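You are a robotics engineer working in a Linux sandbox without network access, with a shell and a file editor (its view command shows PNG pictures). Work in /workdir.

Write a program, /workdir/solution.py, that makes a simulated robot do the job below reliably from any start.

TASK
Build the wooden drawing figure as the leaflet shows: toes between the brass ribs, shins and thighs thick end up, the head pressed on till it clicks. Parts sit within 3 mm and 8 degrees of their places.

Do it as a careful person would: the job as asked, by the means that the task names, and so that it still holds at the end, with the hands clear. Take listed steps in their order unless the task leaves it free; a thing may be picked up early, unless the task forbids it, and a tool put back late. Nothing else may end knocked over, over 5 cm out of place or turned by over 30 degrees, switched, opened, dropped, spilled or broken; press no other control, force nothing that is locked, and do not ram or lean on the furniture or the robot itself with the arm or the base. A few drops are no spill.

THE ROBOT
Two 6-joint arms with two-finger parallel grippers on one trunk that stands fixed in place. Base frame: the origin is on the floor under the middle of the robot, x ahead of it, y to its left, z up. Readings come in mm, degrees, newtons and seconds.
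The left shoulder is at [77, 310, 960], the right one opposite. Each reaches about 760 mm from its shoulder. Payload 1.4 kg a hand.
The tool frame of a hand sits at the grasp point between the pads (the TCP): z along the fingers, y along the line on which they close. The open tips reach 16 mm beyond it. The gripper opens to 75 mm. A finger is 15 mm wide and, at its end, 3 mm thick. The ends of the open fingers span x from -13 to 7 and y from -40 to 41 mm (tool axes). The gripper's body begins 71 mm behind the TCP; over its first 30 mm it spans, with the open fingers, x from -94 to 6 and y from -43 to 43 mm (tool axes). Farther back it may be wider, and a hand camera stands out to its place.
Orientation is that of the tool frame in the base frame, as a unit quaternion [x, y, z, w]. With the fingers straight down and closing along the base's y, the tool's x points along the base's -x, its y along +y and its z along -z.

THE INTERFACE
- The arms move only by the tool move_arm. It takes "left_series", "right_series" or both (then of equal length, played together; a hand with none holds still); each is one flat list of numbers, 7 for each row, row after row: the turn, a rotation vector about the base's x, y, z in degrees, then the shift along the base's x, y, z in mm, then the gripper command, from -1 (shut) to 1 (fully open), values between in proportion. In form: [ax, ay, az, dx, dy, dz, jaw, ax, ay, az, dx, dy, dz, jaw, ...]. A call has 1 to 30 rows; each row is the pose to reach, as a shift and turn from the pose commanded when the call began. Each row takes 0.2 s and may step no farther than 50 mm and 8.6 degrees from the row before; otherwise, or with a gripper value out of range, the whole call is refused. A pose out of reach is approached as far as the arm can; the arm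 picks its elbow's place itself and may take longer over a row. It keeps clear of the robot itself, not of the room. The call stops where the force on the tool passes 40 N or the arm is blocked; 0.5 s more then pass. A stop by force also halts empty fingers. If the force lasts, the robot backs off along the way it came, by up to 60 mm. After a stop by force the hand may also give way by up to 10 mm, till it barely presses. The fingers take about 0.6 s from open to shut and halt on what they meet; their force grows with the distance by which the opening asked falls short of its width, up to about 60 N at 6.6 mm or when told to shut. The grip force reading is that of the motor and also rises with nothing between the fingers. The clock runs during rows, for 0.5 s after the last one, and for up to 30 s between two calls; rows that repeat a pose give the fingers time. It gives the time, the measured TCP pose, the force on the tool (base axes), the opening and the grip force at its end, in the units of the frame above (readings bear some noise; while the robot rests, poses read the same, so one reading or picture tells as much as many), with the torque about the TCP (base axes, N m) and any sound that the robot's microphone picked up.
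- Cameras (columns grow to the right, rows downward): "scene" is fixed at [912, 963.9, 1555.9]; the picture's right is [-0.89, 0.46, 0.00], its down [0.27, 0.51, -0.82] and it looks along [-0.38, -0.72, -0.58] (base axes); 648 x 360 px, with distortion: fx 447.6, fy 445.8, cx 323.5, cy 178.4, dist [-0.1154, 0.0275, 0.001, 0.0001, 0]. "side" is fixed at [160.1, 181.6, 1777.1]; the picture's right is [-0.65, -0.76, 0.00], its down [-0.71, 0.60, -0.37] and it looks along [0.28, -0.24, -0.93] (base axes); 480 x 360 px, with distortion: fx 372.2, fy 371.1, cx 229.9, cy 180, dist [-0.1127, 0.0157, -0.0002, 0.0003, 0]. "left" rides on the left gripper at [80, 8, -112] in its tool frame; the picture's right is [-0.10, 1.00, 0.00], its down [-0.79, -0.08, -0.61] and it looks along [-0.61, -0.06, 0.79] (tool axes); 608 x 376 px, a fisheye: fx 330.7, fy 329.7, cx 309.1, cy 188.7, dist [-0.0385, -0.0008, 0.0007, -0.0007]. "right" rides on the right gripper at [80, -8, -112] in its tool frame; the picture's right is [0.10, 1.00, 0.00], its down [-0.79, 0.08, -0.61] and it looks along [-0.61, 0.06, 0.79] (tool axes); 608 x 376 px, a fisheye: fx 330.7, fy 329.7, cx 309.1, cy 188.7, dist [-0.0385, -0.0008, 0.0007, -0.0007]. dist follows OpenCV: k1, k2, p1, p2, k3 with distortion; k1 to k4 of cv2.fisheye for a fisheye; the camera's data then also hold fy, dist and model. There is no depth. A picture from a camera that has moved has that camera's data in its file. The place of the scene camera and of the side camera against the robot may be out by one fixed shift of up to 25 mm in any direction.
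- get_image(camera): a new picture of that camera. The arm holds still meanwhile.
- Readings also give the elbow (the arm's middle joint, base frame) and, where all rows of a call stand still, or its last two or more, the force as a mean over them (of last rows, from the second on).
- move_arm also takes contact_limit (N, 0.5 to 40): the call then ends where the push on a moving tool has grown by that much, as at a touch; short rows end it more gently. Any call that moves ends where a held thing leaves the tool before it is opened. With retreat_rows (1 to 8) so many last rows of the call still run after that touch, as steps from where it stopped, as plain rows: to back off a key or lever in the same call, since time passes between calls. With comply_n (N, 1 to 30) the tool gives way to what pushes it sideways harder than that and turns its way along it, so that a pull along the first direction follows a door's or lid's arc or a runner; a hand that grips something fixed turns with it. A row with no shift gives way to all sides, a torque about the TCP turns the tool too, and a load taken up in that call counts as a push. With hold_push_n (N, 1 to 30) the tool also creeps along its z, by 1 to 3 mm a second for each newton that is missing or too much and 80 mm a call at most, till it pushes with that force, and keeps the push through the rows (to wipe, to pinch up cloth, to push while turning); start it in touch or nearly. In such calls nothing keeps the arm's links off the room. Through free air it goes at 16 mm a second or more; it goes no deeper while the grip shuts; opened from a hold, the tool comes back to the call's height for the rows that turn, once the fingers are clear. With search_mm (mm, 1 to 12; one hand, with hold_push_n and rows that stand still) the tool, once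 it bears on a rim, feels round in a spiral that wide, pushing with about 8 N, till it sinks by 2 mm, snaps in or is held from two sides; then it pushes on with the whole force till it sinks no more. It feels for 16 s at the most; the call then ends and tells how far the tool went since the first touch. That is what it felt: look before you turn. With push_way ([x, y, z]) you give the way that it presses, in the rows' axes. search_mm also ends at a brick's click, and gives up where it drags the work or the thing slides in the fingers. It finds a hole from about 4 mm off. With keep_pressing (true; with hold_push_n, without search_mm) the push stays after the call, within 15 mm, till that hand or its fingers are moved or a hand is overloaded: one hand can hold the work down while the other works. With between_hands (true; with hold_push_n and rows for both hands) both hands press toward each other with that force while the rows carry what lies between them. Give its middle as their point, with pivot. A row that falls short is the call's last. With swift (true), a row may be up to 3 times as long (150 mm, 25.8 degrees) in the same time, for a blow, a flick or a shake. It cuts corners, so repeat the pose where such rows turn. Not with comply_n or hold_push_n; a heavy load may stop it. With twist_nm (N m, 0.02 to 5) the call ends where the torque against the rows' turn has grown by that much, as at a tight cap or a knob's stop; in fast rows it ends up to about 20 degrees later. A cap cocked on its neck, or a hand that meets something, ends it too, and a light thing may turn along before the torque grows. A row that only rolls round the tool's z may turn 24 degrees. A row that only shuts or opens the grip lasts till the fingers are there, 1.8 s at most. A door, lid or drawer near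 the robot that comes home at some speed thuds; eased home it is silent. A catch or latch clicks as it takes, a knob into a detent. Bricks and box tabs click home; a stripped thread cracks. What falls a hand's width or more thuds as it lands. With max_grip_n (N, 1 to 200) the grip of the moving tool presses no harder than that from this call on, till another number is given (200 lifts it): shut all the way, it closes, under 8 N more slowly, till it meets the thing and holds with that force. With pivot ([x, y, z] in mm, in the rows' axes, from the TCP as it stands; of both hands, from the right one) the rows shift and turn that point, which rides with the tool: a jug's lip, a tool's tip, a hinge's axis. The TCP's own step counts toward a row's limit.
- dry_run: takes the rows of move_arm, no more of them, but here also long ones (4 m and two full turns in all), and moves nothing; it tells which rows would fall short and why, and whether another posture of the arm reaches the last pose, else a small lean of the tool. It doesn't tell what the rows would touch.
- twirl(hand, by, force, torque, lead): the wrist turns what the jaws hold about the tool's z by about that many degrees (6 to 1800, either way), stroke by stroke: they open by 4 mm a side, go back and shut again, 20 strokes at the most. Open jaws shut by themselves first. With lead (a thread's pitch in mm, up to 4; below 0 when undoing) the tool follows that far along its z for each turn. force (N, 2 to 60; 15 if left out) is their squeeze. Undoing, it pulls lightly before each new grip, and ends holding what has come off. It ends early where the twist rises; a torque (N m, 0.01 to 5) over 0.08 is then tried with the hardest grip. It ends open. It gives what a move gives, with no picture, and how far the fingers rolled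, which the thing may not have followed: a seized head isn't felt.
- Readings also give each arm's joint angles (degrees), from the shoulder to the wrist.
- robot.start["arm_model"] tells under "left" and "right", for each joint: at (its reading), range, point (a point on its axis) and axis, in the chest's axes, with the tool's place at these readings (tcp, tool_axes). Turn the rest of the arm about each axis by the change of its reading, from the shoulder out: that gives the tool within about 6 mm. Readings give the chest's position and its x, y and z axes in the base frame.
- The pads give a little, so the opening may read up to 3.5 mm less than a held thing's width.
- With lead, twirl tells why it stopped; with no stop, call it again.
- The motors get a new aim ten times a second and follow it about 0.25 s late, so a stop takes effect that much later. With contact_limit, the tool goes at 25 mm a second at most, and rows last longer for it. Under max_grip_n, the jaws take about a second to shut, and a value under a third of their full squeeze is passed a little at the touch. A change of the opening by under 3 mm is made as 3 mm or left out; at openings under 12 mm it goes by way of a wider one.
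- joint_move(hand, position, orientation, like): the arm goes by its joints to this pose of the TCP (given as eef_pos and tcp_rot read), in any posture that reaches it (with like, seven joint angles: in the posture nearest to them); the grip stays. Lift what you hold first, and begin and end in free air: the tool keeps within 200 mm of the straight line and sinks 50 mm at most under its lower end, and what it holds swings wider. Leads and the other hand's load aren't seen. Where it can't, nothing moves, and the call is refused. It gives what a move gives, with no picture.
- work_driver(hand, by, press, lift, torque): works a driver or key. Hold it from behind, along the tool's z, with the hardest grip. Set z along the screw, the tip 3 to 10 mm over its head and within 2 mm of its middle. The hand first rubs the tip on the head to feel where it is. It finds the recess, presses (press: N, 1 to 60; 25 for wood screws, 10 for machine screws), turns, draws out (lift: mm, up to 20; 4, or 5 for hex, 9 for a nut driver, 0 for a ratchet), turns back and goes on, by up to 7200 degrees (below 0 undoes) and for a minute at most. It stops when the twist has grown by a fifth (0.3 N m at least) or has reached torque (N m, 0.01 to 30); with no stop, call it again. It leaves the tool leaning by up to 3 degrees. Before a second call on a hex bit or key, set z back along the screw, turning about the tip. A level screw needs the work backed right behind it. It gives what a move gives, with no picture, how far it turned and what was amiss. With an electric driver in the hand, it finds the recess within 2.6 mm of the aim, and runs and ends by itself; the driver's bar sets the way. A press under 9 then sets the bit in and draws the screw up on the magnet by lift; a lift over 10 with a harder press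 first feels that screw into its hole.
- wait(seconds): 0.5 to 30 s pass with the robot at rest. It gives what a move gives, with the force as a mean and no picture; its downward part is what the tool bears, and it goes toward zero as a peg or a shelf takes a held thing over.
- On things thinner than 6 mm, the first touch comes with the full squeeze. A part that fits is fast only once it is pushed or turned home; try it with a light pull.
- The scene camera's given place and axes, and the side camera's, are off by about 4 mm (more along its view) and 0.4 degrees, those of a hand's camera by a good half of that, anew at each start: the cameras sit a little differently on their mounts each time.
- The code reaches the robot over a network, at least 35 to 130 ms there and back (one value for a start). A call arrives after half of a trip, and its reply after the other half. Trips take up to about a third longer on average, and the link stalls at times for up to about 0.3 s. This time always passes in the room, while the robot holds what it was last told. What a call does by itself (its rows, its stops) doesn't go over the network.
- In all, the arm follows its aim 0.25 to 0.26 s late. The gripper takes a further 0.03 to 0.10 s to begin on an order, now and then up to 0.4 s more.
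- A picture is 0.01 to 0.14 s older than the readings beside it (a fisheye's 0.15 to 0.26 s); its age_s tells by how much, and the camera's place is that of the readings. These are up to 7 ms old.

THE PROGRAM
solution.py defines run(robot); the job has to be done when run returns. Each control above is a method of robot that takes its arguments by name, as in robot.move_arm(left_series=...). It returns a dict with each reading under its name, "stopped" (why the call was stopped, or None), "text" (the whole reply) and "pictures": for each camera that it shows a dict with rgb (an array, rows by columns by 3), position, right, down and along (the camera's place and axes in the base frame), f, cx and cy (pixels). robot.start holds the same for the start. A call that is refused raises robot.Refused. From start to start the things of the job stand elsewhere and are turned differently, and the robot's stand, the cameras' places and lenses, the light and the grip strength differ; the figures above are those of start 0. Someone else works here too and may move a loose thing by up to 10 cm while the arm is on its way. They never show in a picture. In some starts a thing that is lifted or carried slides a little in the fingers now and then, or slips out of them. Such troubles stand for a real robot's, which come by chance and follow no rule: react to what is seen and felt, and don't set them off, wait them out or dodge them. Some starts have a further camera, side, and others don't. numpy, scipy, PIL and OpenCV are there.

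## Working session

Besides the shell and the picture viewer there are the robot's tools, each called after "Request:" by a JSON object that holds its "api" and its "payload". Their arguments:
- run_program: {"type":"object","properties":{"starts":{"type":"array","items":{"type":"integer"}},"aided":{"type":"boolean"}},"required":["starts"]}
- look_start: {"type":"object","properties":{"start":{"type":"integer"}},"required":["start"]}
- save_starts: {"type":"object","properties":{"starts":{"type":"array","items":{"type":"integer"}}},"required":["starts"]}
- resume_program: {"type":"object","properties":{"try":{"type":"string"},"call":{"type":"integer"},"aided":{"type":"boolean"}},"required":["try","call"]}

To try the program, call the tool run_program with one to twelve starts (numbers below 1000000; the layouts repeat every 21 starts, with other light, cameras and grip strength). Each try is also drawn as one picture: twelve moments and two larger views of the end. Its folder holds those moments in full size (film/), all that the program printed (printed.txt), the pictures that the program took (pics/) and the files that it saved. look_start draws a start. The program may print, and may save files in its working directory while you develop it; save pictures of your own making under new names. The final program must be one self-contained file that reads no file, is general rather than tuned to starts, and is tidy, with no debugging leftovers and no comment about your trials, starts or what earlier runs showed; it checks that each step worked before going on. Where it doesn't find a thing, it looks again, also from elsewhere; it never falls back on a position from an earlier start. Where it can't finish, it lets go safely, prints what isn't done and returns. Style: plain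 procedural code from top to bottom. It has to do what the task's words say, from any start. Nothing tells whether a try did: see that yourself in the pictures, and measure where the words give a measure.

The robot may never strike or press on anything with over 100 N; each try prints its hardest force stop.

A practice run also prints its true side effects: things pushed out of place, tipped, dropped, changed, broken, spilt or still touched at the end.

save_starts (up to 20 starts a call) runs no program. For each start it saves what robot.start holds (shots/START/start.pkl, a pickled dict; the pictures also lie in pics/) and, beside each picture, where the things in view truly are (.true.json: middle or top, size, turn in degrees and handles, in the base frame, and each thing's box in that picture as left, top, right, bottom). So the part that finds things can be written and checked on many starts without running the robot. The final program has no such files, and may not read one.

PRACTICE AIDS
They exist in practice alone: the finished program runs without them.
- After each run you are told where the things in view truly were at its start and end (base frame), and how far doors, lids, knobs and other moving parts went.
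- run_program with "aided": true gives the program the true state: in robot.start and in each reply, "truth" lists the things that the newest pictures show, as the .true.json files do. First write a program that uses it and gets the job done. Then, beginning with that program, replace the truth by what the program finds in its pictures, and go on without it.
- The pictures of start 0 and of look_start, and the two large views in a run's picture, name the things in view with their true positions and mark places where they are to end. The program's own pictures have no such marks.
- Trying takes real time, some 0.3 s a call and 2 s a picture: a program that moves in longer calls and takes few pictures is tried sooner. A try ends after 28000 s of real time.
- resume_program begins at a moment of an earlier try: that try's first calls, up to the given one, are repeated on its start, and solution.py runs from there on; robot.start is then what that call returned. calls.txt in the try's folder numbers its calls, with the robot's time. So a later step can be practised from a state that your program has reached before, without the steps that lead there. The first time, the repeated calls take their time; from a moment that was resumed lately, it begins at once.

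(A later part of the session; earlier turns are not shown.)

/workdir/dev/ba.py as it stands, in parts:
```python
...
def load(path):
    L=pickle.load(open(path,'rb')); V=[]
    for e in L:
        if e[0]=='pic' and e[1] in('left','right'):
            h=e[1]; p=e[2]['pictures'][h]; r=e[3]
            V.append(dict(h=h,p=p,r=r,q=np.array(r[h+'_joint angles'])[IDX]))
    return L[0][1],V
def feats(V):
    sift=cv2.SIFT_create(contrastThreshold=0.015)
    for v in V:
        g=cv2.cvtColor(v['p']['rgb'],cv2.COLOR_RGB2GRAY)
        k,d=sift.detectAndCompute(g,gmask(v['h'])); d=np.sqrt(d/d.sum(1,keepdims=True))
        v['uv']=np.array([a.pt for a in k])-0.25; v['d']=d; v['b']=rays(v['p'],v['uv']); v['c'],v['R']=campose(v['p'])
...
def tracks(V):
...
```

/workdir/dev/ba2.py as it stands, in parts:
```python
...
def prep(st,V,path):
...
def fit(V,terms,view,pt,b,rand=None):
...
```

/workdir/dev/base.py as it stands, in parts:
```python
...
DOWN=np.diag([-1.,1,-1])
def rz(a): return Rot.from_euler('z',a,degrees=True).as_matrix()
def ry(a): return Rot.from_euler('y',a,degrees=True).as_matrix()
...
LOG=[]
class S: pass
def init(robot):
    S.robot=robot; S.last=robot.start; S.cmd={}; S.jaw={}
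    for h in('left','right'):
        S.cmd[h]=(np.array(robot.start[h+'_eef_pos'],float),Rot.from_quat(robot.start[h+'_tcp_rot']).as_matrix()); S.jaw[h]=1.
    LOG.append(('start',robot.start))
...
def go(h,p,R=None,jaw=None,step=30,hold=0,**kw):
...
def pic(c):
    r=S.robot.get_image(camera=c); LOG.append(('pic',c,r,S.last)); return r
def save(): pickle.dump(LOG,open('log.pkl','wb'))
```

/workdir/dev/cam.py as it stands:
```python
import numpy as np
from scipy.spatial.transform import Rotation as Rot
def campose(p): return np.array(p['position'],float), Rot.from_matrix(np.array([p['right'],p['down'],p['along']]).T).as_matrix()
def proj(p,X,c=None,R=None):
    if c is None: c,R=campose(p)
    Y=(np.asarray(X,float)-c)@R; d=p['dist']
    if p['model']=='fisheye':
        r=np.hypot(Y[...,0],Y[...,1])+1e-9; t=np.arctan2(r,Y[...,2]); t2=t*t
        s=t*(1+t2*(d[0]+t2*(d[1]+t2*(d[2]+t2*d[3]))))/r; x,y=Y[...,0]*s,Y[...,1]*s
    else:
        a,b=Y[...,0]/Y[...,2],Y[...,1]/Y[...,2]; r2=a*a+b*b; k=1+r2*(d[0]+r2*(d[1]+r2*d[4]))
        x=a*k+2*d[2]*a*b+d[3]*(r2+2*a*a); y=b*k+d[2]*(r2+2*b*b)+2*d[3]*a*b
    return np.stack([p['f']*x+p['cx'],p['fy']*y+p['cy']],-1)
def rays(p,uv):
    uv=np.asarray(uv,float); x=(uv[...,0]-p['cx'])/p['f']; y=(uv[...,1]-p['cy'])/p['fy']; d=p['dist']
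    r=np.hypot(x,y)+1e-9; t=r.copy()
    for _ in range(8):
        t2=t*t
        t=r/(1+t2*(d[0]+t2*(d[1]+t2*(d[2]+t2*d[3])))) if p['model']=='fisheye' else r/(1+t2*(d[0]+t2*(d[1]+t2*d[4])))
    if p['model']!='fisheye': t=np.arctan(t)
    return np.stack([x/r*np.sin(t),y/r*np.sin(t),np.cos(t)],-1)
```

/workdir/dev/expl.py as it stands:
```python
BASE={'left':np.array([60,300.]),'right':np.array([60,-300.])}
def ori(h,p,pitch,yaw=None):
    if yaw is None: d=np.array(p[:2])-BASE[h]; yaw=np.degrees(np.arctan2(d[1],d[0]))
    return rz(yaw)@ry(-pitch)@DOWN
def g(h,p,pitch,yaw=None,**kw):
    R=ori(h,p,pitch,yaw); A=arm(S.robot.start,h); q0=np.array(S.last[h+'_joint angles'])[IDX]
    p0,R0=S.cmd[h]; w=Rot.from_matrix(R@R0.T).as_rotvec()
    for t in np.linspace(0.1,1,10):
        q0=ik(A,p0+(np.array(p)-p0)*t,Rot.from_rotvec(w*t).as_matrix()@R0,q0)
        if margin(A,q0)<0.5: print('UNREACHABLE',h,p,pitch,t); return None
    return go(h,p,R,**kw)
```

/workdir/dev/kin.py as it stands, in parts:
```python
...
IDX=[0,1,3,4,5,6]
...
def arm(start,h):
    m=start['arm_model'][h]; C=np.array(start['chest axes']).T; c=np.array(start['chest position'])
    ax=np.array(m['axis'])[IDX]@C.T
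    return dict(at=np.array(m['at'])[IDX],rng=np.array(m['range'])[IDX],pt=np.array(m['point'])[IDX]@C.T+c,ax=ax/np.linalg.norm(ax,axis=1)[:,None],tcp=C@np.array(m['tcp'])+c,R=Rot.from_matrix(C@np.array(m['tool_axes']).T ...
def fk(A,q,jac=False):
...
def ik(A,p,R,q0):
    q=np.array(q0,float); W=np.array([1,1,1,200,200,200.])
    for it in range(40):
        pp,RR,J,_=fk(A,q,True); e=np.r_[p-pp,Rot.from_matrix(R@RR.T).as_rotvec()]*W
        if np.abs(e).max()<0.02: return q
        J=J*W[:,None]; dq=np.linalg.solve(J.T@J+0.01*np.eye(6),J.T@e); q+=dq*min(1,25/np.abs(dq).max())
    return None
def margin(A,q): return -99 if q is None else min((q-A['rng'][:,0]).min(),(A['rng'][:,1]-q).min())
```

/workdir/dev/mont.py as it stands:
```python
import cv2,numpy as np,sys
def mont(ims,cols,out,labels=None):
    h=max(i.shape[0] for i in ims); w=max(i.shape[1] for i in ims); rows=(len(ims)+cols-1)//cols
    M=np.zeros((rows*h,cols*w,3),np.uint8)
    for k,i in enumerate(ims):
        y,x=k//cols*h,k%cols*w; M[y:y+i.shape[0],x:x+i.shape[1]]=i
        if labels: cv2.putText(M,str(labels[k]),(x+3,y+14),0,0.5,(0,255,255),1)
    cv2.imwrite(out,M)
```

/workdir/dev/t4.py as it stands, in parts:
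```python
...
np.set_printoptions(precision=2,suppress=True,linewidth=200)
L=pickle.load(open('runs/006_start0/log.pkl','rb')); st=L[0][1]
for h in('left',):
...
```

Request:
{"api": "run_program", "payload": {"starts": [0,5,9]}}

```text
start 0: the program ran to its end; ended at 334 s after 182 calls; force stops 0; side effects: none; picture: runs/007_start0/film.png
truly, at the start (base frame, mm): figure stand middle [477.0, -92.0, 817.0], turned 173.0 degrees; wooden foot middle [366.0, 7.0, 738.0], turned -91.0 degrees; wooden foot middle [474.0, 65.0, 745.0], turned 129.0 degrees; wooden shin middle [419.0, 159.0, 759.0], turned -81.0 degrees; wooden shin middle [470.0, 288.0, 759.0], turned -81.0 degrees; small joint ball middle [588.0, -62.0, 736.0], turned 114.0 degrees; small joint ball middle [315.0, 256.0, 736.0], turned -68.0 degrees; wooden thigh middle [545.0, 168.0, 766.0], turned 40.0 degrees; wooden thigh middle [410.0, 218.0, 766.0], turned -81.0 degrees; small joint ball middle [608.0, 188.0, 739.0], turned 90.0 degrees; small joint ball middle [374.0, 282.0, 745.0], turned 104.0 degrees; wooden pelvis middle [341.0, -372.0, 781.0], turned -31.0 degrees; large waist ball middle [618.0, -309.0, 738.0], turned -3.0 degrees; wooden chest middle [325.0, -221.0, 759.0], turned -98.0 degrees; wooden arm middle [540.0, -383.0, 811.0], turned -90.0 degrees; wooden arm middle [540.0, -328.0, 811.0], turned 90.0 degrees
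truly, at the end (base frame, mm): figure stand middle [477.0, -92.0, 817.0], turned 173.0 degrees; wooden foot middle [366.0, 7.0, 738.0], turned -91.0 degrees; wooden foot middle [474.0, 65.0, 745.0], turned 129.0 degrees; wooden shin middle [419.0, 159.0, 759.0], turned -81.0 degrees; wooden shin middle [470.0, 288.0, 759.0], turned -81.0 degrees; small joint ball middle [588.0, -62.0, 736.0], turned 114.0 degrees; small joint ball middle [315.0, 256.0, 736.0], turned -68.0 degrees; wooden thigh middle [545.0, 168.0, 766.0], turned 40.0 degrees; wooden thigh middle [410.0, 218.0, 766.0], turned -81.0 degrees; small joint ball middle [608.0, 188.0, 739.0], turned 90.0 degrees; small joint ball middle [374.0, 282.0, 745.0], turned 104.0 degrees; wooden pelvis middle [341.0, -372.0, 781.0], turned -31.0 degrees; large waist ball middle [618.0, -309.0, 738.0], turned -3.0 degrees; wooden chest middle [325.0, -221.0, 759.0], turned -98.0 degrees; wooden arm middle [540.0, -383.0, 811.0], turned -90.0 degrees; wooden arm middle [540.0, -328.0, 811.0], turned 90.0 degrees

start 5: the program ran to its end; ended at 348 s after 182 calls; force stops 0; side effects: none; picture: runs/007_start5/film.png
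truly, at the start (base frame, mm): figure stand middle [449.0, -69.0, 817.0], turned -87.0 degrees; wooden foot middle [350.0, 44.0, 738.0], turned -57.0 degrees; wooden foot middle [330.0, -33.0, 738.0], turned 12.0 degrees; wooden shin middle [419.0, 150.0, 759.0], turned -91.0 degrees; wooden shin middle [492.0, 268.0, 759.0], turned -91.0 degrees; small joint ball middle [335.0, -102.0, 736.0], turned -149.0 degrees; small joint ball middle [568.0, 216.0, 745.0], turned 140.0 degrees; wooden thigh middle [571.0, 141.0, 766.0], turned 92.0 degrees; wooden thigh middle [420.0, 210.0, 766.0], turned -91.0 degrees; small joint ball middle [474.0, 362.0, 736.0], turned -114.0 degrees; small joint ball middle [564.0, 68.0, 745.0], turned -27.0 degrees; wooden pelvis middle [607.0, -193.0, 781.0], turned -95.0 degrees; large waist ball middle [319.0, -318.0, 738.0], turned -152.0 degrees; wooden chest middle [404.0, -245.0, 768.0], turned -70.0 degrees; wooden arm middle [540.0, -383.0, 811.0], turned -90.0 degrees; wooden arm middle [540.0, -328.0, 811.0], turned 90.0 degrees
truly, at the end (base frame, mm): figure stand middle [449.0, -69.0, 817.0], turned -87.0 degrees; wooden foot middle [350.0, 44.0, 738.0], turned -57.0 degrees; wooden foot middle [330.0, -33.0, 738.0], turned 12.0 degrees; wooden shin middle [419.0, 150.0, 759.0], turned -91.0 degrees; wooden shin middle [492.0, 268.0, 759.0], turned -91.0 degrees; small joint ball middle [335.0, -102.0, 736.0], turned -149.0 degrees; small joint ball middle [568.0, 216.0, 745.0], turned 140.0 degrees; wooden thigh middle [571.0, 141.0, 766.0], turned 92.0 degrees; wooden thigh middle [420.0, 210.0, 766.0], turned -91.0 degrees; small joint ball middle [474.0, 362.0, 736.0], turned -114.0 degrees; small joint ball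 middle [564.0, 68.0, 745.0], turned -27.0 degrees; wooden pelvis middle [607.0, -193.0, 781.0], turned -95.0 degrees; large waist ball middle [319.0, -318.0, 738.0], turned -152.0 degrees; wooden chest middle [404.0, -245.0, 768.0], turned -70.0 degrees; wooden arm middle [540.0, -383.0, 811.0], turned -90.0 degrees; wooden arm middle [540.0, -328.0, 811.0], turned 90.0 degrees

start 9: the program ran to its end; ended at 342 s after 182 calls; force stops 0; side effects: none; picture: runs/007_start9/film.png
truly, at the start (base frame, mm): figure stand middle [452.0, -96.0, 817.0], turned -80.0 degrees; wooden foot middle [314.0, -133.0, 738.0], turned 145.0 degrees; wooden foot middle [497.0, 47.0, 747.0], turned 37.0 degrees; wooden shin middle [360.0, 135.0, 759.0], turned -90.0 degrees; wooden shin middle [444.0, 229.0, 759.0], turned 111.0 degrees; small joint ball middle [343.0, -40.0, 736.0], turned 17.0 degrees; small joint ball middle [273.0, 263.0, 736.0], turned 146.0 degrees; wooden thigh middle [500.0, 135.0, 766.0], turned -90.0 degrees; wooden thigh middle [360.0, 195.0, 766.0], turned -90.0 degrees; small joint ball middle [539.0, 178.0, 745.0], turned -99.0 degrees; small joint ball middle [443.0, 372.0, 736.0], turned -9.0 degrees; wooden pelvis middle [433.0, -393.0, 790.0], turned 155.0 degrees; large waist ball middle [414.0, -255.0, 747.0], turned 122.0 degrees; wooden chest middle [512.0, -515.0, 759.0], turned 109.0 degrees; wooden arm middle [490.0, -382.0, 811.0], turned -90.0 degrees; wooden arm middle [490.0, -328.0, 811.0], turned 90.0 degrees
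truly, at the end (base frame, mm): figure stand middle [452.0, -96.0, 817.0], turned -80.0 degrees; wooden foot middle [314.0, -133.0, 738.0], turned 145.0 degrees; wooden foot middle [497.0, 47.0, 747.0], turned 37.0 degrees; wooden shin middle [360.0, 135.0, 759.0], turned -90.0 degrees; wooden shin middle [444.0, 229.0, 759.0], turned 111.0 degrees; small joint ball middle [343.0, -40.0, 736.0], turned 17.0 degrees; small joint ball middle [273.0, 263.0, 736.0], turned 146.0 degrees; wooden thigh middle [500.0, 135.0, 766.0], turned -90.0 degrees; wooden thigh middle [360.0, 195.0, 766.0], turned -90.0 degrees; small joint ball middle [539.0, 178.0, 745.0], turned -99.0 degrees; small joint ball middle [443.0, 372.0, 736.0], turned -9.0 degrees; wooden pelvis middle [433.0, -393.0, 790.0], turned 155.0 degrees; large waist ball middle [414.0, -255.0, 747.0], turned 122.0 degrees; wooden chest middle [512.0, -515.0, 759.0], turned 109.0 degrees; wooden arm middle [490.0, -382.0, 811.0], turned -90.0 degrees; wooden arm middle [490.0, -328.0, 811.0], turned 90.0 degrees
```

```bash
cd /workdir/dev; sed -i 's/006_start/007_start/; s/x\[:36\]/x[:44]/g; s/x\[36:\]/x[44:]/g; s/,np.bincount(view),time/,time/' ba.py ba2.py; python3 ba.py; python3 ba2.py
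```

```text
0 25360 4082 12.373906135559082
med 0.3055073924959515 0.897634069400631 14.441091537475586
[ 0.43  0.15 -2.62  2.46  0.05 -0.09] [3.7  1.59 2.81 0.66 1.31 0.94] [-0.47 -0.19  2.62  0.11 -0.23 -0.32] [1.98 3.25 1.59 0.35 0.37 0.2 ]
5 25901 4139 11.630688905715942
med 0.3024184882312341 0.8910852862823829 13.968559980392456
[ 0.27 -0.16 -3.18  3.32  2.62 -3.3 ] [7.95 4.78 5.11 1.75 1.9  1.69] [-0.32  0.16  3.19  0.54 -2.52  0.6 ] [5.27 3.45 2.74 1.3  0.63 0.28]
9 24421 3782 11.396760702133179
med 0.2919209238316594 0.9037303959706809 13.72619080543518
[-0.34 -0.6   0.   -0.54 -1.31 -0.98] [3.07 3.48 5.04 1.59 0.76 0.3 ] [0.33 0.61 0.02 0.28 0.11 0.25] [2.18 1.93 3.39 0.8  0.22 0.19]
0 ['off', 'cam'] med 0.794 in 0.751
0 ['off', 'cam', 'base'] med 0.794 in 0.757
0 ['off', 'cam', 'grav'] med 0.714 in 0.779
     off [ 0.63  0.25 -0.23 -0.12  3.03 -0.89] [ 0.6   0.44  0.71 -1.2   0.57  0.58]
     cam [-0.73  2.87  1.65  0.1  -0.14  0.06] [ 2.87 -1.92 -6.33 -0.15 -0.25  0.64]
     grav [0.05 0.11 0.26 1.53 0.13] [ 0.03 -0.02  0.32  1.25 -0.02]
0 ['off', 'cam', 'grav', 'gsign'] med 0.699 in 0.782
0 ['off', 'cam', 'grav', 'dir'] med 0.471 in 0.872
0 ['off', 'cam', 'grav', 'gain'] med 0.698 in 0.785
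0 ['off', 'cam', 'grav', 'gsign', 'dir', 'sin', 'base', 'len'] med 0.455 in 0.879
     off [-3.49  0.28  0.84 -1.02  3.81 -0.8 ] [ 4.61 -0.19  1.06 -0.86  0.49  0.39]
     cam [ 1.01  3.33  3.16  0.1  -0.05  0.3 ] [ 4.5  -0.96 -4.84 -0.14 -0.26  0.82]
     grav [ 0.06 -0.12  0.88  0.67  0.11] [ 0.12 -0.14  0.26  1.07  0.04]
     gsign [0.05 0.09 0.08 0.04 2.23] [-0.02  0.12 -0.1  -0.01  0.87]
     dir [-0.13 -0.01  0.02 -0.   -0.04 -0.02] [-0.13 -0.03 -0.01 -0.01 -0.07 -0.04]
     sin [-0.01  0.25 -0.01  0.5  -0.72 -0.01 -0.02  0.2  -0.38 -0.35  0.15  0.08] [ 0.05 -0.93 -0.09  0.08  0.15  0.02  0.04  0.29  0.21  0.19 -0.05 -0.02]
     base [-22.08   4.02   2.19  -0.11  -0.35] [21.34 -8.23 -1.58  0.23 -0.16]
     len [3.74 6.18] [6.69 6.5 ]
5 ['off', 'cam'] med 0.875 in 0.711
5 ['off', 'cam', 'base'] med 0.897 in 0.708
5 ['off', 'cam', 'grav'] med 0.796 in 0.735
     off [-1.65 -0.08  0.6   1.92  2.61 -5.34] [ 2.44  0.14 -0.11 -3.51 -0.09  0.8 ]
     cam [ 1.67 -0.09  2.67 -0.19 -0.27  0.29] [ 3.8   1.05 -1.09  0.11 -0.17  0.36]
     grav [0.04 0.02 0.45 1.6  0.31] [ 0.03 -0.    0.26  1.16 -0.39]
5 ['off', 'cam', 'grav', 'gsign'] med 0.776 in 0.740
5 ['off', 'cam', 'grav', 'dir'] med 0.486 in 0.864
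5 ['off', 'cam', 'grav', 'gain'] med 0.764 in 0.743
5 ['off', 'cam', 'grav', 'gsign', 'dir', 'sin', 'base', 'len'] med 0.684 in 0.823
     off [-10.18  -0.8    0.9    2.16   3.88  -5.71] [10.73 -0.02  0.46 -2.79  0.04  0.79]
     cam [ 6.85  0.61  5.07 -0.13 -0.23  0.26] [ 7.87  0.85  2.16  0.07 -0.23  0.41]
     grav [ 0.12 -0.1   0.53 -0.14 -0.1 ] [ 0.11 -0.25  0.3   0.61 -0.08]
     gsign [-0.09  0.1   0.04  0.03 -1.92] [-0.    0.05 -0.31  0.01 -1.6 ]
     dir [-0.15 -0.03  0.02 -0.01 -0.06 -0.03] [-0.16 -0.02 -0.01 -0.01 -0.1  -0.03]
     sin [ 0.11 -0.49 -0.19  0.27 -1.17 -0.02  0.07  0.36  0.02 -0.07  0.56  0.14] [ 0.01 -0.74  0.09  0.2   0.03 -0.02  0.06 -0.1   0.06  0.32 -0.01 -0.04]
     base [-43.19  11.45   3.73   0.35   0.81] [ 42.99 -16.48  -3.92   0.66   0.74]
     len [11.77 13.11] [13.08 12.72]
9 ['off', 'cam'] med 0.751 in 0.770
9 ['off', 'cam', 'base'] med 0.736 in 0.783
9 ['off', 'cam', 'grav'] med 0.675 in 0.796
     off [-0.12 -0.48  1.76 -4.47 -1.56 -0.46] [-0.35 -0.05  0.23 -2.3   0.14 -0.25]
     cam [-0.29  1.71 -0.11 -0.14 -0.34  0.71] [ 0.67 -1.64 -0.81  0.16 -0.05 -0.15]
     grav [ 0.06 -0.1   0.42  1.47 -0.89] [ 0.04  0.01  0.18  1.16 -0.07]
9 ['off', 'cam', 'grav', 'gsign'] med 0.660 in 0.800
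9 ['off', 'cam', 'grav', 'dir'] med 0.443 in 0.889
9 ['off', 'cam', 'grav', 'gain'] med 0.649 in 0.807
9 ['off', 'cam', 'grav', 'gsign', 'dir', 'sin', 'base', 'len'] med 0.456 in 0.889
     off [ 2.7  -0.05  0.08 -4.63 -0.62 -0.54] [-3.03  1.39 -2.38 -1.88  0.23 -0.45]
     cam [-4.07  0.69 -3.27 -0.18 -0.27  0.59] [-3.47 -0.04 -2.59  0.17 -0.12  0.03]
     grav [-0.03  0.14  0.69  0.15 -0.13] [-0.19  0.42  0.27  1.26 -0.05]
     gsign [ 0.    0.01  0.08 -0.01 -2.5 ] [ 0.15 -0.26 -0.21 -0.02 -0.91]
     dir [-0.1  -0.02 -0.01 -0.01 -0.06 -0.03] [-0.14 -0.03 -0.01 -0.02 -0.08 -0.05]
     sin [ 0.02  1.09 -0.18  0.23 -0.96 -0.03 -0.14  0.32 -0.44 -0.72  0.16 -0.04] [ 0.11  2.39 -0.05  0.08 -0.05  0.02  0.13  0.01 -0.37 -0.38 -0.23  0.04]
     base [14.1  -4.26 -6.21 -1.18 -1.81] [-13.3    7.77   5.56  -1.21  -1.87]
     len [-8.72 -7.02] [-7.44 -7.29]
```

```bash
cd /workdir; cat > dev/geo.py <<'E'
def jgo(h,p,R,hold=5,ymin=0):
    A=arm(S.robot.start,h); q0=ik(A,*S.cmd[h],np.array(S.last[h+'_joint angles'])[IDX]); q1=ikg(A,h,p,R)
    n=1
    while True:
        P=[fk(A,q0+(q1-q0)*t) for t in np.arange(n+1)/n]
        if all(np.linalg.norm(a[0]-b[0])<42 and Rot.from_matrix(a[1]@b[1].T).magnitude()<.14 for a,b in zip(P,P[1:])): break
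        n+=1
    P=P[1:]+[P[-1]]*hold
    for k in range(0,len(P),30):
        p0,R0=S.cmd[h]
        r=S.robot.move_arm(**{h+'_series':[float(v) for a,b in P[k:k+30] for v in [*Rot.from_matrix(b@R0.T).as_rotvec(degrees=True),*(a-p0),S.jaw[h]]]})
        S.cmd[h]=P[k:k+30][-1]; S.last=r
        if r['stopped'] or 'short' in r['text']:
            print('IRREG',r['stopped'],[l for l in r['text'].split('\n') if 'short' in l])
            r=S.robot.joint_move(hand=h,position=list(map(float,p)),orientation=list(map(float,Rot.from_matrix(R).as_quat()))); S.cmd[h]=(p,R); S.last=r; break
    LOG.append(('go',h,p,R,r))
def ikg(A,h,p,R):
    d=np.array(p[:2])-BASE[h]; a=np.degrees(np.arctan2(d[1],d[0]))*(-1 if h=='left' else 1)
    return ik(A,p,R,[a,30,90,40,90,0])
def clear(p,R,T):
    pts=p+np.array([[0,38,12],[0,-38,12],[80,0,-112],[-85,40,-80],[-85,-40,-80],[0,55,-70],[0,-55,-70],[-40,0,-75],[0,0,-75],[40,0,-130]])@R.T
    rad=np.array([15,15,35,30,30,25,25,30,25,30])
    if (pts[:,2]-rad<742).any() or (pts[:,0]+rad>640).any(): return False
    for t in T:
        r=max(t['size'][:2])/2 if t['tilt']<20 else max(t['size'])/2
        if t['name']=='figure stand': r=25
        d=np.hypot(np.maximum(np.linalg.norm(pts[:,:2]-t['centre'][:2],axis=1)-r,0),np.maximum(pts[:,2]-t['foot_top_z'][1],0))
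        if (d<rad+8).any(): return False
    return True
def views(h,X,n,rng,T,dist=(150,175),pit=(-20,75)):
    A=arm(S.robot.start,h); out=[]
    for k in range(1500):
        d=np.array(X[:2])-BASE[h]; yaw=np.degrees(np.arctan2(d[1],d[0]))
        R=rz(yaw+rng.uniform(-110,110))@ry(-rng.uniform(*pit))@DOWN
        b=np.array([-0.45,0,0.89]); p=X-R@(np.array([80,0,-112])+b*rng.uniform(*dist))
        if all(clear(p+[0,0,z],R,T) for z in(0,40,80,120)) and margin(A,ikg(A,h,p,R))>4 and margin(A,ikg(A,h,np.r_[p[:2],990],R))>2: out.append((p,R,R@b))
        if len(out)>40: break
    sel=out[:1]
    while out and len(sel)<n: sel.append(min(out,key=lambda o:max(o[2]@s[2] for s in sel)))
    return sel
def shoot(h,X,n,rng,T,**kw):
    for p,R,b in views(h,np.array(X,float),n,rng,T,**kw):
        jgo(h,np.r_[p[:2],max(990,p[2])],R,0); go(h,p,R,hold=5); pic(h); LOG[-1]+=(X,); go(h,np.r_[p[:2],max(990,p[2])],R)
def run(robot):
    init(robot); rng=np.random.default_rng(1); T=robot.start['truth']
    by=lambda n:[t for t in T if n in t['name']]
    home=lambda h,sg:jgo(h,np.array([230,sg*520,1000.]),ori(h,[230,sg*520],10))
    home('left',1); home('right',-1); lay0=abs(by('stand')[0]['centre'][0]-477)<2
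    for h,sg in(('left',1),('right',-1)):
        n=0; A=arm(robot.start,h)
        while n<14:
            p=np.array([rng.uniform(230,520),sg*rng.uniform(0,480),rng.uniform(960,1020)])
            d=p[:2]-BASE[h]; yaw=np.degrees(np.arctan2(d[1],d[0]))
            R=rz(yaw+rng.uniform(-35,35))@ry(-rng.uniform(-15,55))@rz(rng.uniform(-70,70)*(rng.random()<.5))@DOWN
            if margin(A,ikg(A,h,p,R))>3: jgo(h,p,R); pic(h); n+=1
        st=by('stand')[0]['centre']
        if lay0:
            shoot(h,[st[0],st[1],900],3,rng,T); shoot(h,[st[0],st[1],745],3,rng,T,dist=(170,260))
            if h=='left':
                for n,k in(('foot',0),('shin',0),('thigh',1),('small',1)): shoot(h,by(n)[k]['centre'],5,rng,T)
            else:
                for n,k in(('pelvis',0),('chest',0),('waist',0)): shoot(h,by(n)[k]['centre'],6,rng,T)
                shoot(h,[540,-355,850],6,rng,T); shoot(h,[540,-355,790],3,rng,T,dist=(200,240)); shoot(h,[525,-215,752],6,rng,T)
        elif h=='right':
            for n,k in(('pelvis',0),('chest',0)): shoot(h,by(n)[k]['centre'],7,rng,T)
        home(h,sg)
    if lay0:
        jgo('left',np.array([330,130,1030.]),ori('left',[0,0],55,-75))
        for pit,yaw,roll in((0,0,0),(0,0,60),(0,0,100),(0,0,-60),(60,0,0),(60,50,0),(60,80,0),(60,20,90),(60,20,-90)):
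            jgo('right',np.array([360,-60,1000.]),rz(yaw)@ry(-pit)@rz(roll)@DOWN) if margin(A,ikg(A,'right',np.array([360,-60,1000.]),rz(yaw)@ry(-pit)@rz(roll)@DOWN))>2 else print('no',pit,yaw,roll)
            pic('left'); LOG[-1]+=('hand',)
        home('right',-1); home('left',1)
        h='left'; R=ori(h,[330,400],10); jgo(h,np.array([330,400,800.]),R)
        r=go(h,np.array([330,400,720.]),R,contact_limit=3); print(r['text'])
        r=go(h,np.array([330,400,720.]),R); print(r['left_eef_pos'])
        r=go(h,np.array([330,400,760.]),R); print(r['left_eef_pos'])
        r=go(h,np.array([330,400,800.]),R); print(r['left_eef_pos'])
        print(robot.dry_run(left_series=[0,0,0,0,0,10,1])['text'])
        r=robot.joint_move(hand=h,position=[330,400,850],orientation=list(map(float,Rot.from_matrix(R).as_quat()))); print(r['text'])
        S.cmd[h]=(np.array([330,400,850.]),R)
        for z in(870,890,870,850): print(z,go(h,np.array([330,400,z]),R)['left_eef_pos'])
        for j in(0,-.5,-1,1): r=go(h,np.array([330,400,850.]),R,jaw=j,hold=6); print(j,r['left_width'],r['left_finger_force']); pic(h); LOG[-1]+=('jaw',)
    save()
E
cat dev/base.py dev/kin.py dev/expl.py dev/geo.py > solution.py
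```

```text
(no output)
```

Request:
{"api": "run_program", "payload": {"starts": [0,8,12], "aided": true}}

```text
start 0: the program ran to its end; ended at 508 s after 262 calls; force stops 0; side effects: none; picture: runs/008_start0/film.png
truly, at the start (base frame, mm): figure stand middle [477.0, -92.0, 817.0], turned 173.0 degrees; wooden foot middle [366.0, 7.0, 738.0], turned -91.0 degrees; wooden foot middle [474.0, 65.0, 745.0], turned 129.0 degrees; wooden shin middle [419.0, 159.0, 759.0], turned -81.0 degrees; wooden shin middle [470.0, 288.0, 759.0], turned -81.0 degrees; small joint ball middle [588.0, -62.0, 736.0], turned 114.0 degrees; small joint ball middle [315.0, 256.0, 736.0], turned -68.0 degrees; wooden thigh middle [545.0, 168.0, 766.0], turned 40.0 degrees; wooden thigh middle [410.0, 218.0, 766.0], turned -81.0 degrees; small joint ball middle [608.0, 188.0, 739.0], turned 90.0 degrees; small joint ball middle [374.0, 282.0, 745.0], turned 104.0 degrees; wooden pelvis middle [341.0, -372.0, 781.0], turned -31.0 degrees; large waist ball middle [618.0, -309.0, 738.0], turned -3.0 degrees; wooden chest middle [325.0, -221.0, 759.0], turned -98.0 degrees; wooden arm middle [540.0, -383.0, 811.0], turned -90.0 degrees; wooden arm middle [540.0, -328.0, 811.0], turned 90.0 degrees
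truly, at the end (base frame, mm): figure stand middle [477.0, -92.0, 817.0], turned 173.0 degrees; wooden foot middle [366.0, 7.0, 738.0], turned -91.0 degrees; wooden foot middle [474.0, 65.0, 745.0], turned 129.0 degrees; wooden shin middle [419.0, 159.0, 759.0], turned -81.0 degrees; wooden shin middle [470.0, 288.0, 759.0], turned -81.0 degrees; small joint ball middle [588.0, -62.0, 736.0], turned 114.0 degrees; small joint ball middle [315.0, 256.0, 736.0], turned -68.0 degrees; wooden thigh middle [545.0, 168.0, 766.0], turned 40.0 degrees; wooden thigh middle [410.0, 218.0, 766.0], turned -81.0 degrees; small joint ball middle [608.0, 188.0, 739.0], turned 90.0 degrees; small joint ball middle [374.0, 282.0, 745.0], turned 104.0 degrees; wooden pelvis middle [341.0, -372.0, 781.0], turned -31.0 degrees; large waist ball middle [618.0, -309.0, 738.0], turned -3.0 degrees; wooden chest middle [325.0, -221.0, 759.0], turned -98.0 degrees; wooden arm middle [540.0, -383.0, 811.0], turned -90.0 degrees; wooden arm middle [540.0, -328.0, 811.0], turned 90.0 degrees
IRREG None ['left hand out of reach, approached as far as the arm can: row 13 (row 13: joint 4 at its end (1 is at the shoulder); short by 5.0 mm and 3.0 degrees)']
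no 0 0 0
no 0 0 60
no 0 0 100
clock: 491.8
left_eef_pos: [332.3, 401.2, 748.0]
left_tcp_rot: [-0.175, 0.98, 0.013, 0.091]
left_force: [-0.5, 0.6, 0.5]
left_ft_torque: [-0.01, -0.02, 0.01]
left_width: 74.9
left_finger_force: 0.1
left_joint angles: [-20.7, 27.0, 0.0, 130.3, 12.1, 89.5, -0.3]
left_elbow: [190.9, 349.0, 1195.1]
right_eef_pos: [229.4, -521.3, 999.8]
right_tcp_rot: [0.441, 0.893, -0.044, 0.08]
right_force: [-0.4, 0.8, 1.1]
right_ft_torque: [-0.01, 0.0, -0.02]
right_width: 74.9
right_finger_force: 0.1
right_joint angles: [-52.3, 1.5, 0.0, 97.7, 70.3, 90.5, 0.2]
right_elbow: [76.1, -321.0, 1224.1]
left joints allow a turn about the tool's z of: [120.0, -120.0]
chest position: [-0.0, -0.0, 960.0]
chest axes: [[1.0, 0.0, 0.0], [0.0, 1.0, 0.0], [0.0, 0.0, 1.0]]
stopped in row 3 (left hand): the force on the tool changed by as much as was asked; the commanded pose now lies on the row's line, as far along as the tool got
[332.3, 401.2, 748.0]
[328.3, 399.9, 782.3]
[329.4, 399.8, 821.6]
every row is in reach
clock: 495.4
left_eef_pos: [327.4, 398.6, 844.4]
left_tcp_rot: [-0.176, 0.981, 0.011, 0.08]
left_force: [2.2, 2.5, -3.2]
left_ft_torque: [0.01, -0.06, 0.0]
left_width: 74.9
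left_finger_force: 0.0
left_joint angles: [-20.5, 11.6, 0.0, 123.1, 35.9, 89.6, -0.1]
left_elbow: [129.0, 326.1, 1219.0]
right_eef_pos: [229.4, -521.3, 999.7]
right_tcp_rot: [0.441, 0.893, -0.044, 0.08]
right_force: [-0.5, -0.4, -0.3]
right_ft_torque: [0.01, -0.01, 0.02]
right_width: 74.9
right_finger_force: 0.0
right_joint angles: [-52.3, 1.5, 0.0, 97.7, 70.3, 90.5, 0.2]
right_elbow: [76.1, -321.0, 1224.1]
chest position: [-0.0, -0.0, 960.0]
chest axes: [[1.0, 0.0, 0.0], [0.0, 1.0, 0.0], [0.0, 0.0, 1.0]]
870 [327.1, 399.0, 864.8]
890 [327.3, 398.6, 883.7]
870 [333.1, 400.6, 874.6]
850 [331.8, 399.9, 854.3]
0 37.9 0.1
-0.5 19.0 0.0
-1 0.0 46.1
1 74.9 0.0

start 8: the program ran to its end; ended at 110 s after 60 calls; force stops 0; side effects: none; picture: runs/008_start8/film.png
truly, at the start (base frame, mm): figure stand middle [473.0, -105.0, 817.0], turned 0.0 degrees; wooden foot middle [387.0, 260.0, 742.0], turned -88.0 degrees; wooden foot middle [334.0, -132.0, 738.0], turned -10.0 degrees; wooden shin middle [408.0, 95.0, 759.0], turned -91.0 degrees; wooden shin middle [481.0, 214.0, 759.0], turned -91.0 degrees; small joint ball middle [318.0, 28.0, 736.0], turned 80.0 degrees; small joint ball middle [380.0, -165.0, 736.0], turned 21.0 degrees; wooden thigh middle [548.0, 92.0, 766.0], turned -91.0 degrees; wooden thigh middle [409.0, 155.0, 766.0], turned -91.0 degrees; small joint ball middle [403.0, -206.0, 736.0], turned 170.0 degrees; small joint ball middle [619.0, 145.0, 736.0], turned 179.0 degrees; wooden pelvis middle [335.0, -292.0, 781.0], turned -58.0 degrees; large waist ball middle [472.0, -303.0, 747.0], turned -145.0 degrees; wooden chest middle [341.0, -403.0, 746.0], turned 80.0 degrees; wooden arm middle [560.0, -431.0, 811.0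], turned -94.0 degrees; wooden arm middle [564.0, -376.0, 811.0], turned 86.0 degrees
truly, at the end (base frame, mm): figure stand middle [473.0, -105.0, 817.0], turned 0.0 degrees; wooden foot middle [387.0, 260.0, 742.0], turned -88.0 degrees; wooden foot middle [334.0, -132.0, 738.0], turned -10.0 degrees; wooden shin middle [408.0, 95.0, 759.0], turned -91.0 degrees; wooden shin middle [481.0, 214.0, 759.0], turned -91.0 degrees; small joint ball middle [318.0, 28.0, 736.0], turned 80.0 degrees; small joint ball middle [380.0, -165.0, 736.0], turned 21.0 degrees; wooden thigh middle [548.0, 92.0, 766.0], turned -91.0 degrees; wooden thigh middle [409.0, 155.0, 766.0], turned -91.0 degrees; small joint ball middle [403.0, -206.0, 736.0], turned 170.0 degrees; small joint ball middle [619.0, 145.0, 736.0], turned 179.0 degrees; wooden pelvis middle [335.0, -292.0, 781.0], turned -58.0 degrees; large waist ball middle [472.0, -303.0, 747.0], turned -145.0 degrees; wooden chest middle [341.0, -403.0, 746.0], turned 80.0 degrees; wooden arm middle [560.0, -431.0, 811.0], turned -94.0 degrees; wooden arm middle [564.0, -376.0, 811.0], turned 86.0 degrees

start 12: the program ran to its end; ended at 105 s after 60 calls; force stops 0; side effects: none; picture: runs/008_start12/film.png
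truly, at the start (base frame, mm): figure stand middle [470.0, -29.0, 817.0], turned 85.0 degrees; wooden foot middle [529.0, 416.0, 738.0], turned -174.0 degrees; wooden foot middle [510.0, 217.0, 747.0], turned -2.0 degrees; wooden shin middle [460.0, 185.0, 759.0], turned -90.0 degrees; wooden shin middle [530.0, 305.0, 759.0], turned -90.0 degrees; small joint ball middle [407.0, 178.0, 739.0], turned -180.0 degrees; small joint ball middle [371.0, 22.0, 736.0], turned -56.0 degrees; wooden thigh middle [596.0, 169.0, 766.0], turned 44.0 degrees; wooden thigh middle [460.0, 245.0, 766.0], turned -90.0 degrees; small joint ball middle [388.0, 358.0, 736.0], turned 166.0 degrees; small joint ball middle [594.0, 50.0, 736.0], turned -125.0 degrees; wooden pelvis middle [372.0, -260.0, 739.0], turned -111.0 degrees; large waist ball middle [579.0, -198.0, 747.0], turned 50.0 degrees; wooden chest middle [483.0, -495.0, 759.0], turned 172.0 degrees; wooden arm middle [622.0, -331.0, 811.0], turned -90.0 degrees; wooden arm middle [622.0, -276.0, 811.0], turned 90.0 degrees
truly, at the end (base frame, mm): figure stand middle [470.0, -29.0, 817.0], turned 85.0 degrees; wooden foot middle [529.0, 416.0, 738.0], turned -174.0 degrees; wooden foot middle [510.0, 217.0, 747.0], turned -2.0 degrees; wooden shin middle [460.0, 185.0, 759.0], turned -90.0 degrees; wooden shin middle [530.0, 305.0, 759.0], turned -90.0 degrees; small joint ball middle [407.0, 178.0, 739.0], turned -180.0 degrees; small joint ball middle [371.0, 22.0, 736.0], turned -56.0 degrees; wooden thigh middle [596.0, 169.0, 766.0], turned 44.0 degrees; wooden thigh middle [460.0, 245.0, 766.0], turned -90.0 degrees; small joint ball middle [388.0, 358.0, 736.0], turned 166.0 degrees; small joint ball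 middle [594.0, 50.0, 736.0], turned -125.0 degrees; wooden pelvis middle [372.0, -260.0, 739.0], turned -111.0 degrees; large waist ball middle [579.0, -198.0, 747.0], turned 50.0 degrees; wooden chest middle [483.0, -495.0, 759.0], turned 172.0 degrees; wooden arm middle [622.0, -331.0, 811.0], turned -90.0 degrees; wooden arm middle [622.0, -276.0, 811.0], turned 90.0 degrees
```

```bash
cd /workdir/dev; cat > geo2.py <<'E'
from ba2 import *
from mont import *
for s in (0,8,12):
    path=f'runs/008_start{s}/log.pkl'; st,V=load(path); L=[e for e in pickle.load(open(path,'rb')) if e[0]=='pic']
    for v,e in zip(V,L): v['tag']=e[4] if len(e)>4 else None
    prep_=None
    feats(V); prep(st,V,path)
    U=[v for v in V if not isinstance(v['tag'],str)]
    view,pt,b=tracks(U); print(np.bincount(view,minlength=len(U)))
    x,X,e,sd,m,sizes,(C,R,_)=fit(V,['off','cam','grav','dir'],view,pt,b,rand=0.04); print('med',np.median(e),(e<1.5).mean())
    o=0
    for t,n in sizes: print('    ',t,x[o:o+n],x[m+o:m+o+n]); o+=n
    near=X[(X[:,0]>250)&(X[:,0]<650)&(abs(X[:,1])<500)&(X[:,2]>700)&(X[:,2]<760)]; print(np.histogram(near[:,2],np.arange(720,750,1))[0])
    for v,c,r in zip(V,C,R): v['c'],v['R']=c,r; del v['d']
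    pickle.dump(V,open(f'geo{s}.pkl','wb'))
def crop(v,X,half=45,size=300):
    z=np.array(X)-v['c']; d=np.linalg.norm(z); z/=d; x=np.cross(z,[0,0,1]); x/=np.linalg.norm(x); y=np.cross(z,x)
    g=np.linspace(-half,half,size); P=X+g[None,:,None]*x+g[:,None,None]*y; uv=proj(v['p'],P,v['c'],v['R']).astype(np.float32)
    return cv2.remap(v['p']['rgb'][...,::-1],uv[...,0],uv[...,1],cv2.INTER_CUBIC)
V=pickle.load(open('geo0.pkl','rb')); I=[i for i,v in enumerate(V) if isinstance(v['tag'],np.ndarray)or isinstance(v['tag'],list)]
ims=[crop(V[i],np.array(V[i]['tag']),half=(45 if V[i]['h']=='right' else 32) if abs(V[i]['tag'][0]-477)>2 else 70,size=260) for i in I]
mont(ims[:28],7,'../pics/a.png',I[:28]); mont(ims[28:],7,'../pics/b.png',I[28:])
E
python3 geo2.py
```

```text
[155 372 219 425 268 344 280 412 425 294 445 278 368 371  10 151 211   7 107 154   0 130  25 129  23 128 125   0  52  85  69 127 186  82  22 107  79   0  88 113 141 205  80 158 236 164  81  81  79
  21  11 183 136  93  27 178 171  79   2 123  29  20   4  47  21  21  34  38   2]
med 0.2687648145318398 0.9303397277890901
     off [ 0.59  0.57 -0.07 -0.19  2.97 -1.1 ] [ 0.6   0.82 -0.73 -0.64  0.45  1.19]
     cam [-1.48  2.22  0.16  0.11 -0.01 -0.11] [ 1.44 -1.83 -6.16 -0.08 -0.22  0.07]
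     grav [ 0.05  0.02  0.28  0.34 -0.  ] [ 0.03  0.08  0.34  0.53 -0.  ]
     dir [-0.1  -0.04 -0.02 -0.04 -0.05 -0.03] [-0.07 -0.    0.   -0.05 -0.05 -0.03]
[14 12  6 19 15 23 16 10 12 13 10 10  9 14 11 10  9 13  7  7 11  5 11  5  5  6  4  1  3]
[134 323 166 378 342 290 265 412 340 209 419 279 321 333  81 116 171 114  68  43  44  24 185  60 121  68   8  87]
med 0.2707271169769271 0.9289020551749676
     off [-0.99  0.35  0.62  0.07 -1.78  0.61] [ 0.93  0.42 -2.66  0.15  1.09 -1.04]
     cam [-0.07  2.47 -6.07 -0.18 -0.27 -0.14] [ 3.45  1.54 -2.87  0.05 -0.01 -0.09]
     grav [ 0.05 -0.06  0.51  0.91  0.  ] [ 0.04  0.35 -0.03  0.67 -0.01]
     dir [-0.15 -0.01  0.01 -0.02 -0.08 -0.03] [-0.14 -0.01  0.   -0.01 -0.09 -0.03]
[ 4  4  2  3  5  8 11  5  9  9 11  9 10 16  8  5 11  9 11  5 12  6  7  3  5  3  5  3  2]
[131 281 144 322 263 248 244 341 325 226 369 199 288 286 104  74 165 112 105  58  40  35 154  86 118  61  17 115]
med 0.25170156501051383 0.9395235186316433
     off [-0.78  0.46  0.64  0.35 -0.29  2.71] [ 0.62  0.14 -1.3  -1.04  0.06  2.24]
     cam [-0.66  0.07  2.62 -0.03 -0.04 -0.04] [-0.54  1.46 -2.06 -0.17 -0.1  -0.05]
     grav [ 0.04 -0.06  0.38  0.64  0.  ] [ 0.02  0.2   0.19  0.75 -0.  ]
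     dir [-0.14 -0.05 -0.07 -0.05 -0.08 -0.05] [-0.13  0.04 -0.01 -0.01 -0.09 -0.04]
[ 3  3  4  4 11 11  9 11 13 12 14 10 14  9  9  5  8  5  6  9 11 11  4  5  5  3  5  4  3]
```

View /workdir/pics/a.png

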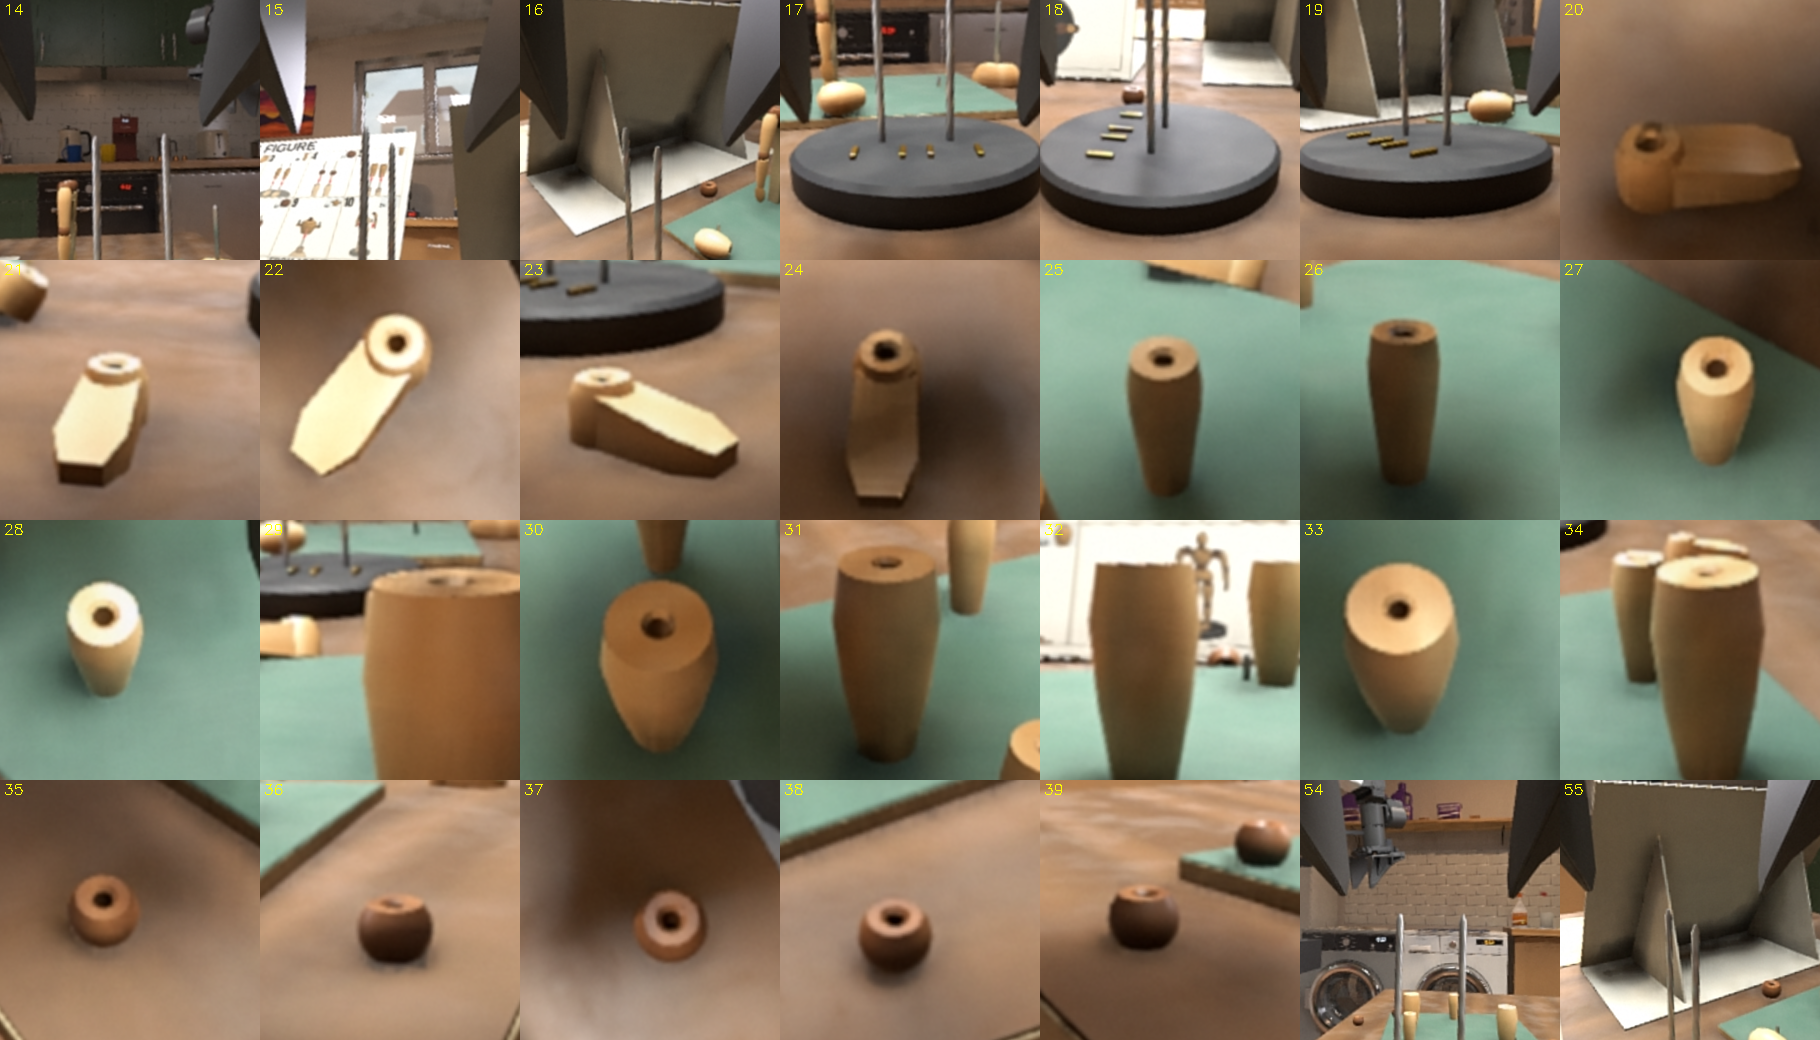

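View /workdir/pics/b.png

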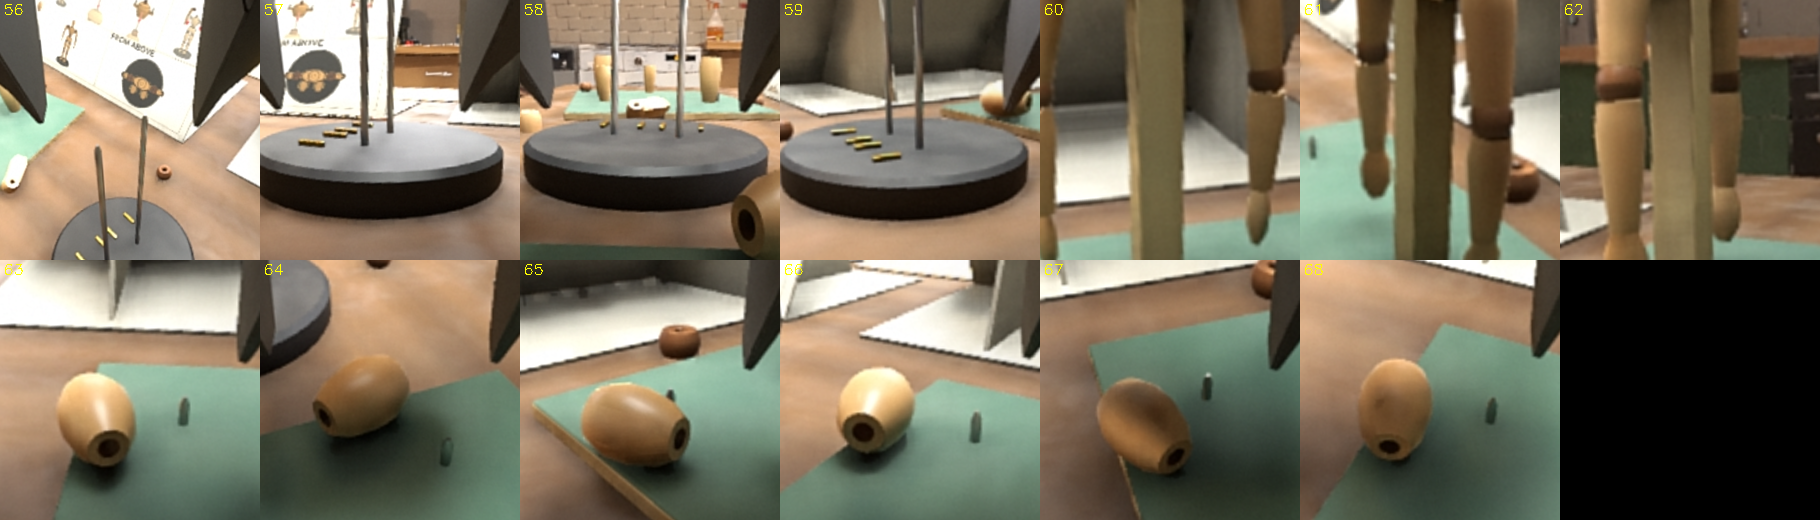

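```bash
cd /workdir; python3 - <<'E'
import sys; sys.path.insert(0,'dev')
from mont import *; import pickle
V=pickle.load(open('dev/geo0.pkl','rb'))
I=[i for i,v in enumerate(V) if isinstance(v['tag'],str)]
mont([V[i]['p']['rgb'][::-1,::-1,::-1] for i in I],3,'pics/a.png',I)
s=open('dev/geo.py').read()
a=s.index("        if lay0:\n            shoot"); b=s.index("        home(h,sg)\n")
s=s[:a]+"""        if h=='right':
            for n,k in(('pelvis',0),('chest',0)): shoot(h,by(n)[k]['centre'],7,rng,T,dist=(185,230))
            if lay0: shoot(h,[540,-355,850],7,rng,T,dist=(180,230),pit=(-20,90))
"""+s[b:]
a=s.index("    if lay0:\n        jgo('left'"); s=s[:a]+"    save()\n"
s=s.replace("range(1500)","range(3000)")
open('dev/geo.py','w').write(s)
E
cat dev/base.py dev/kin.py dev/expl.py dev/geo.py > solution.py
```

```text
(no output)
```

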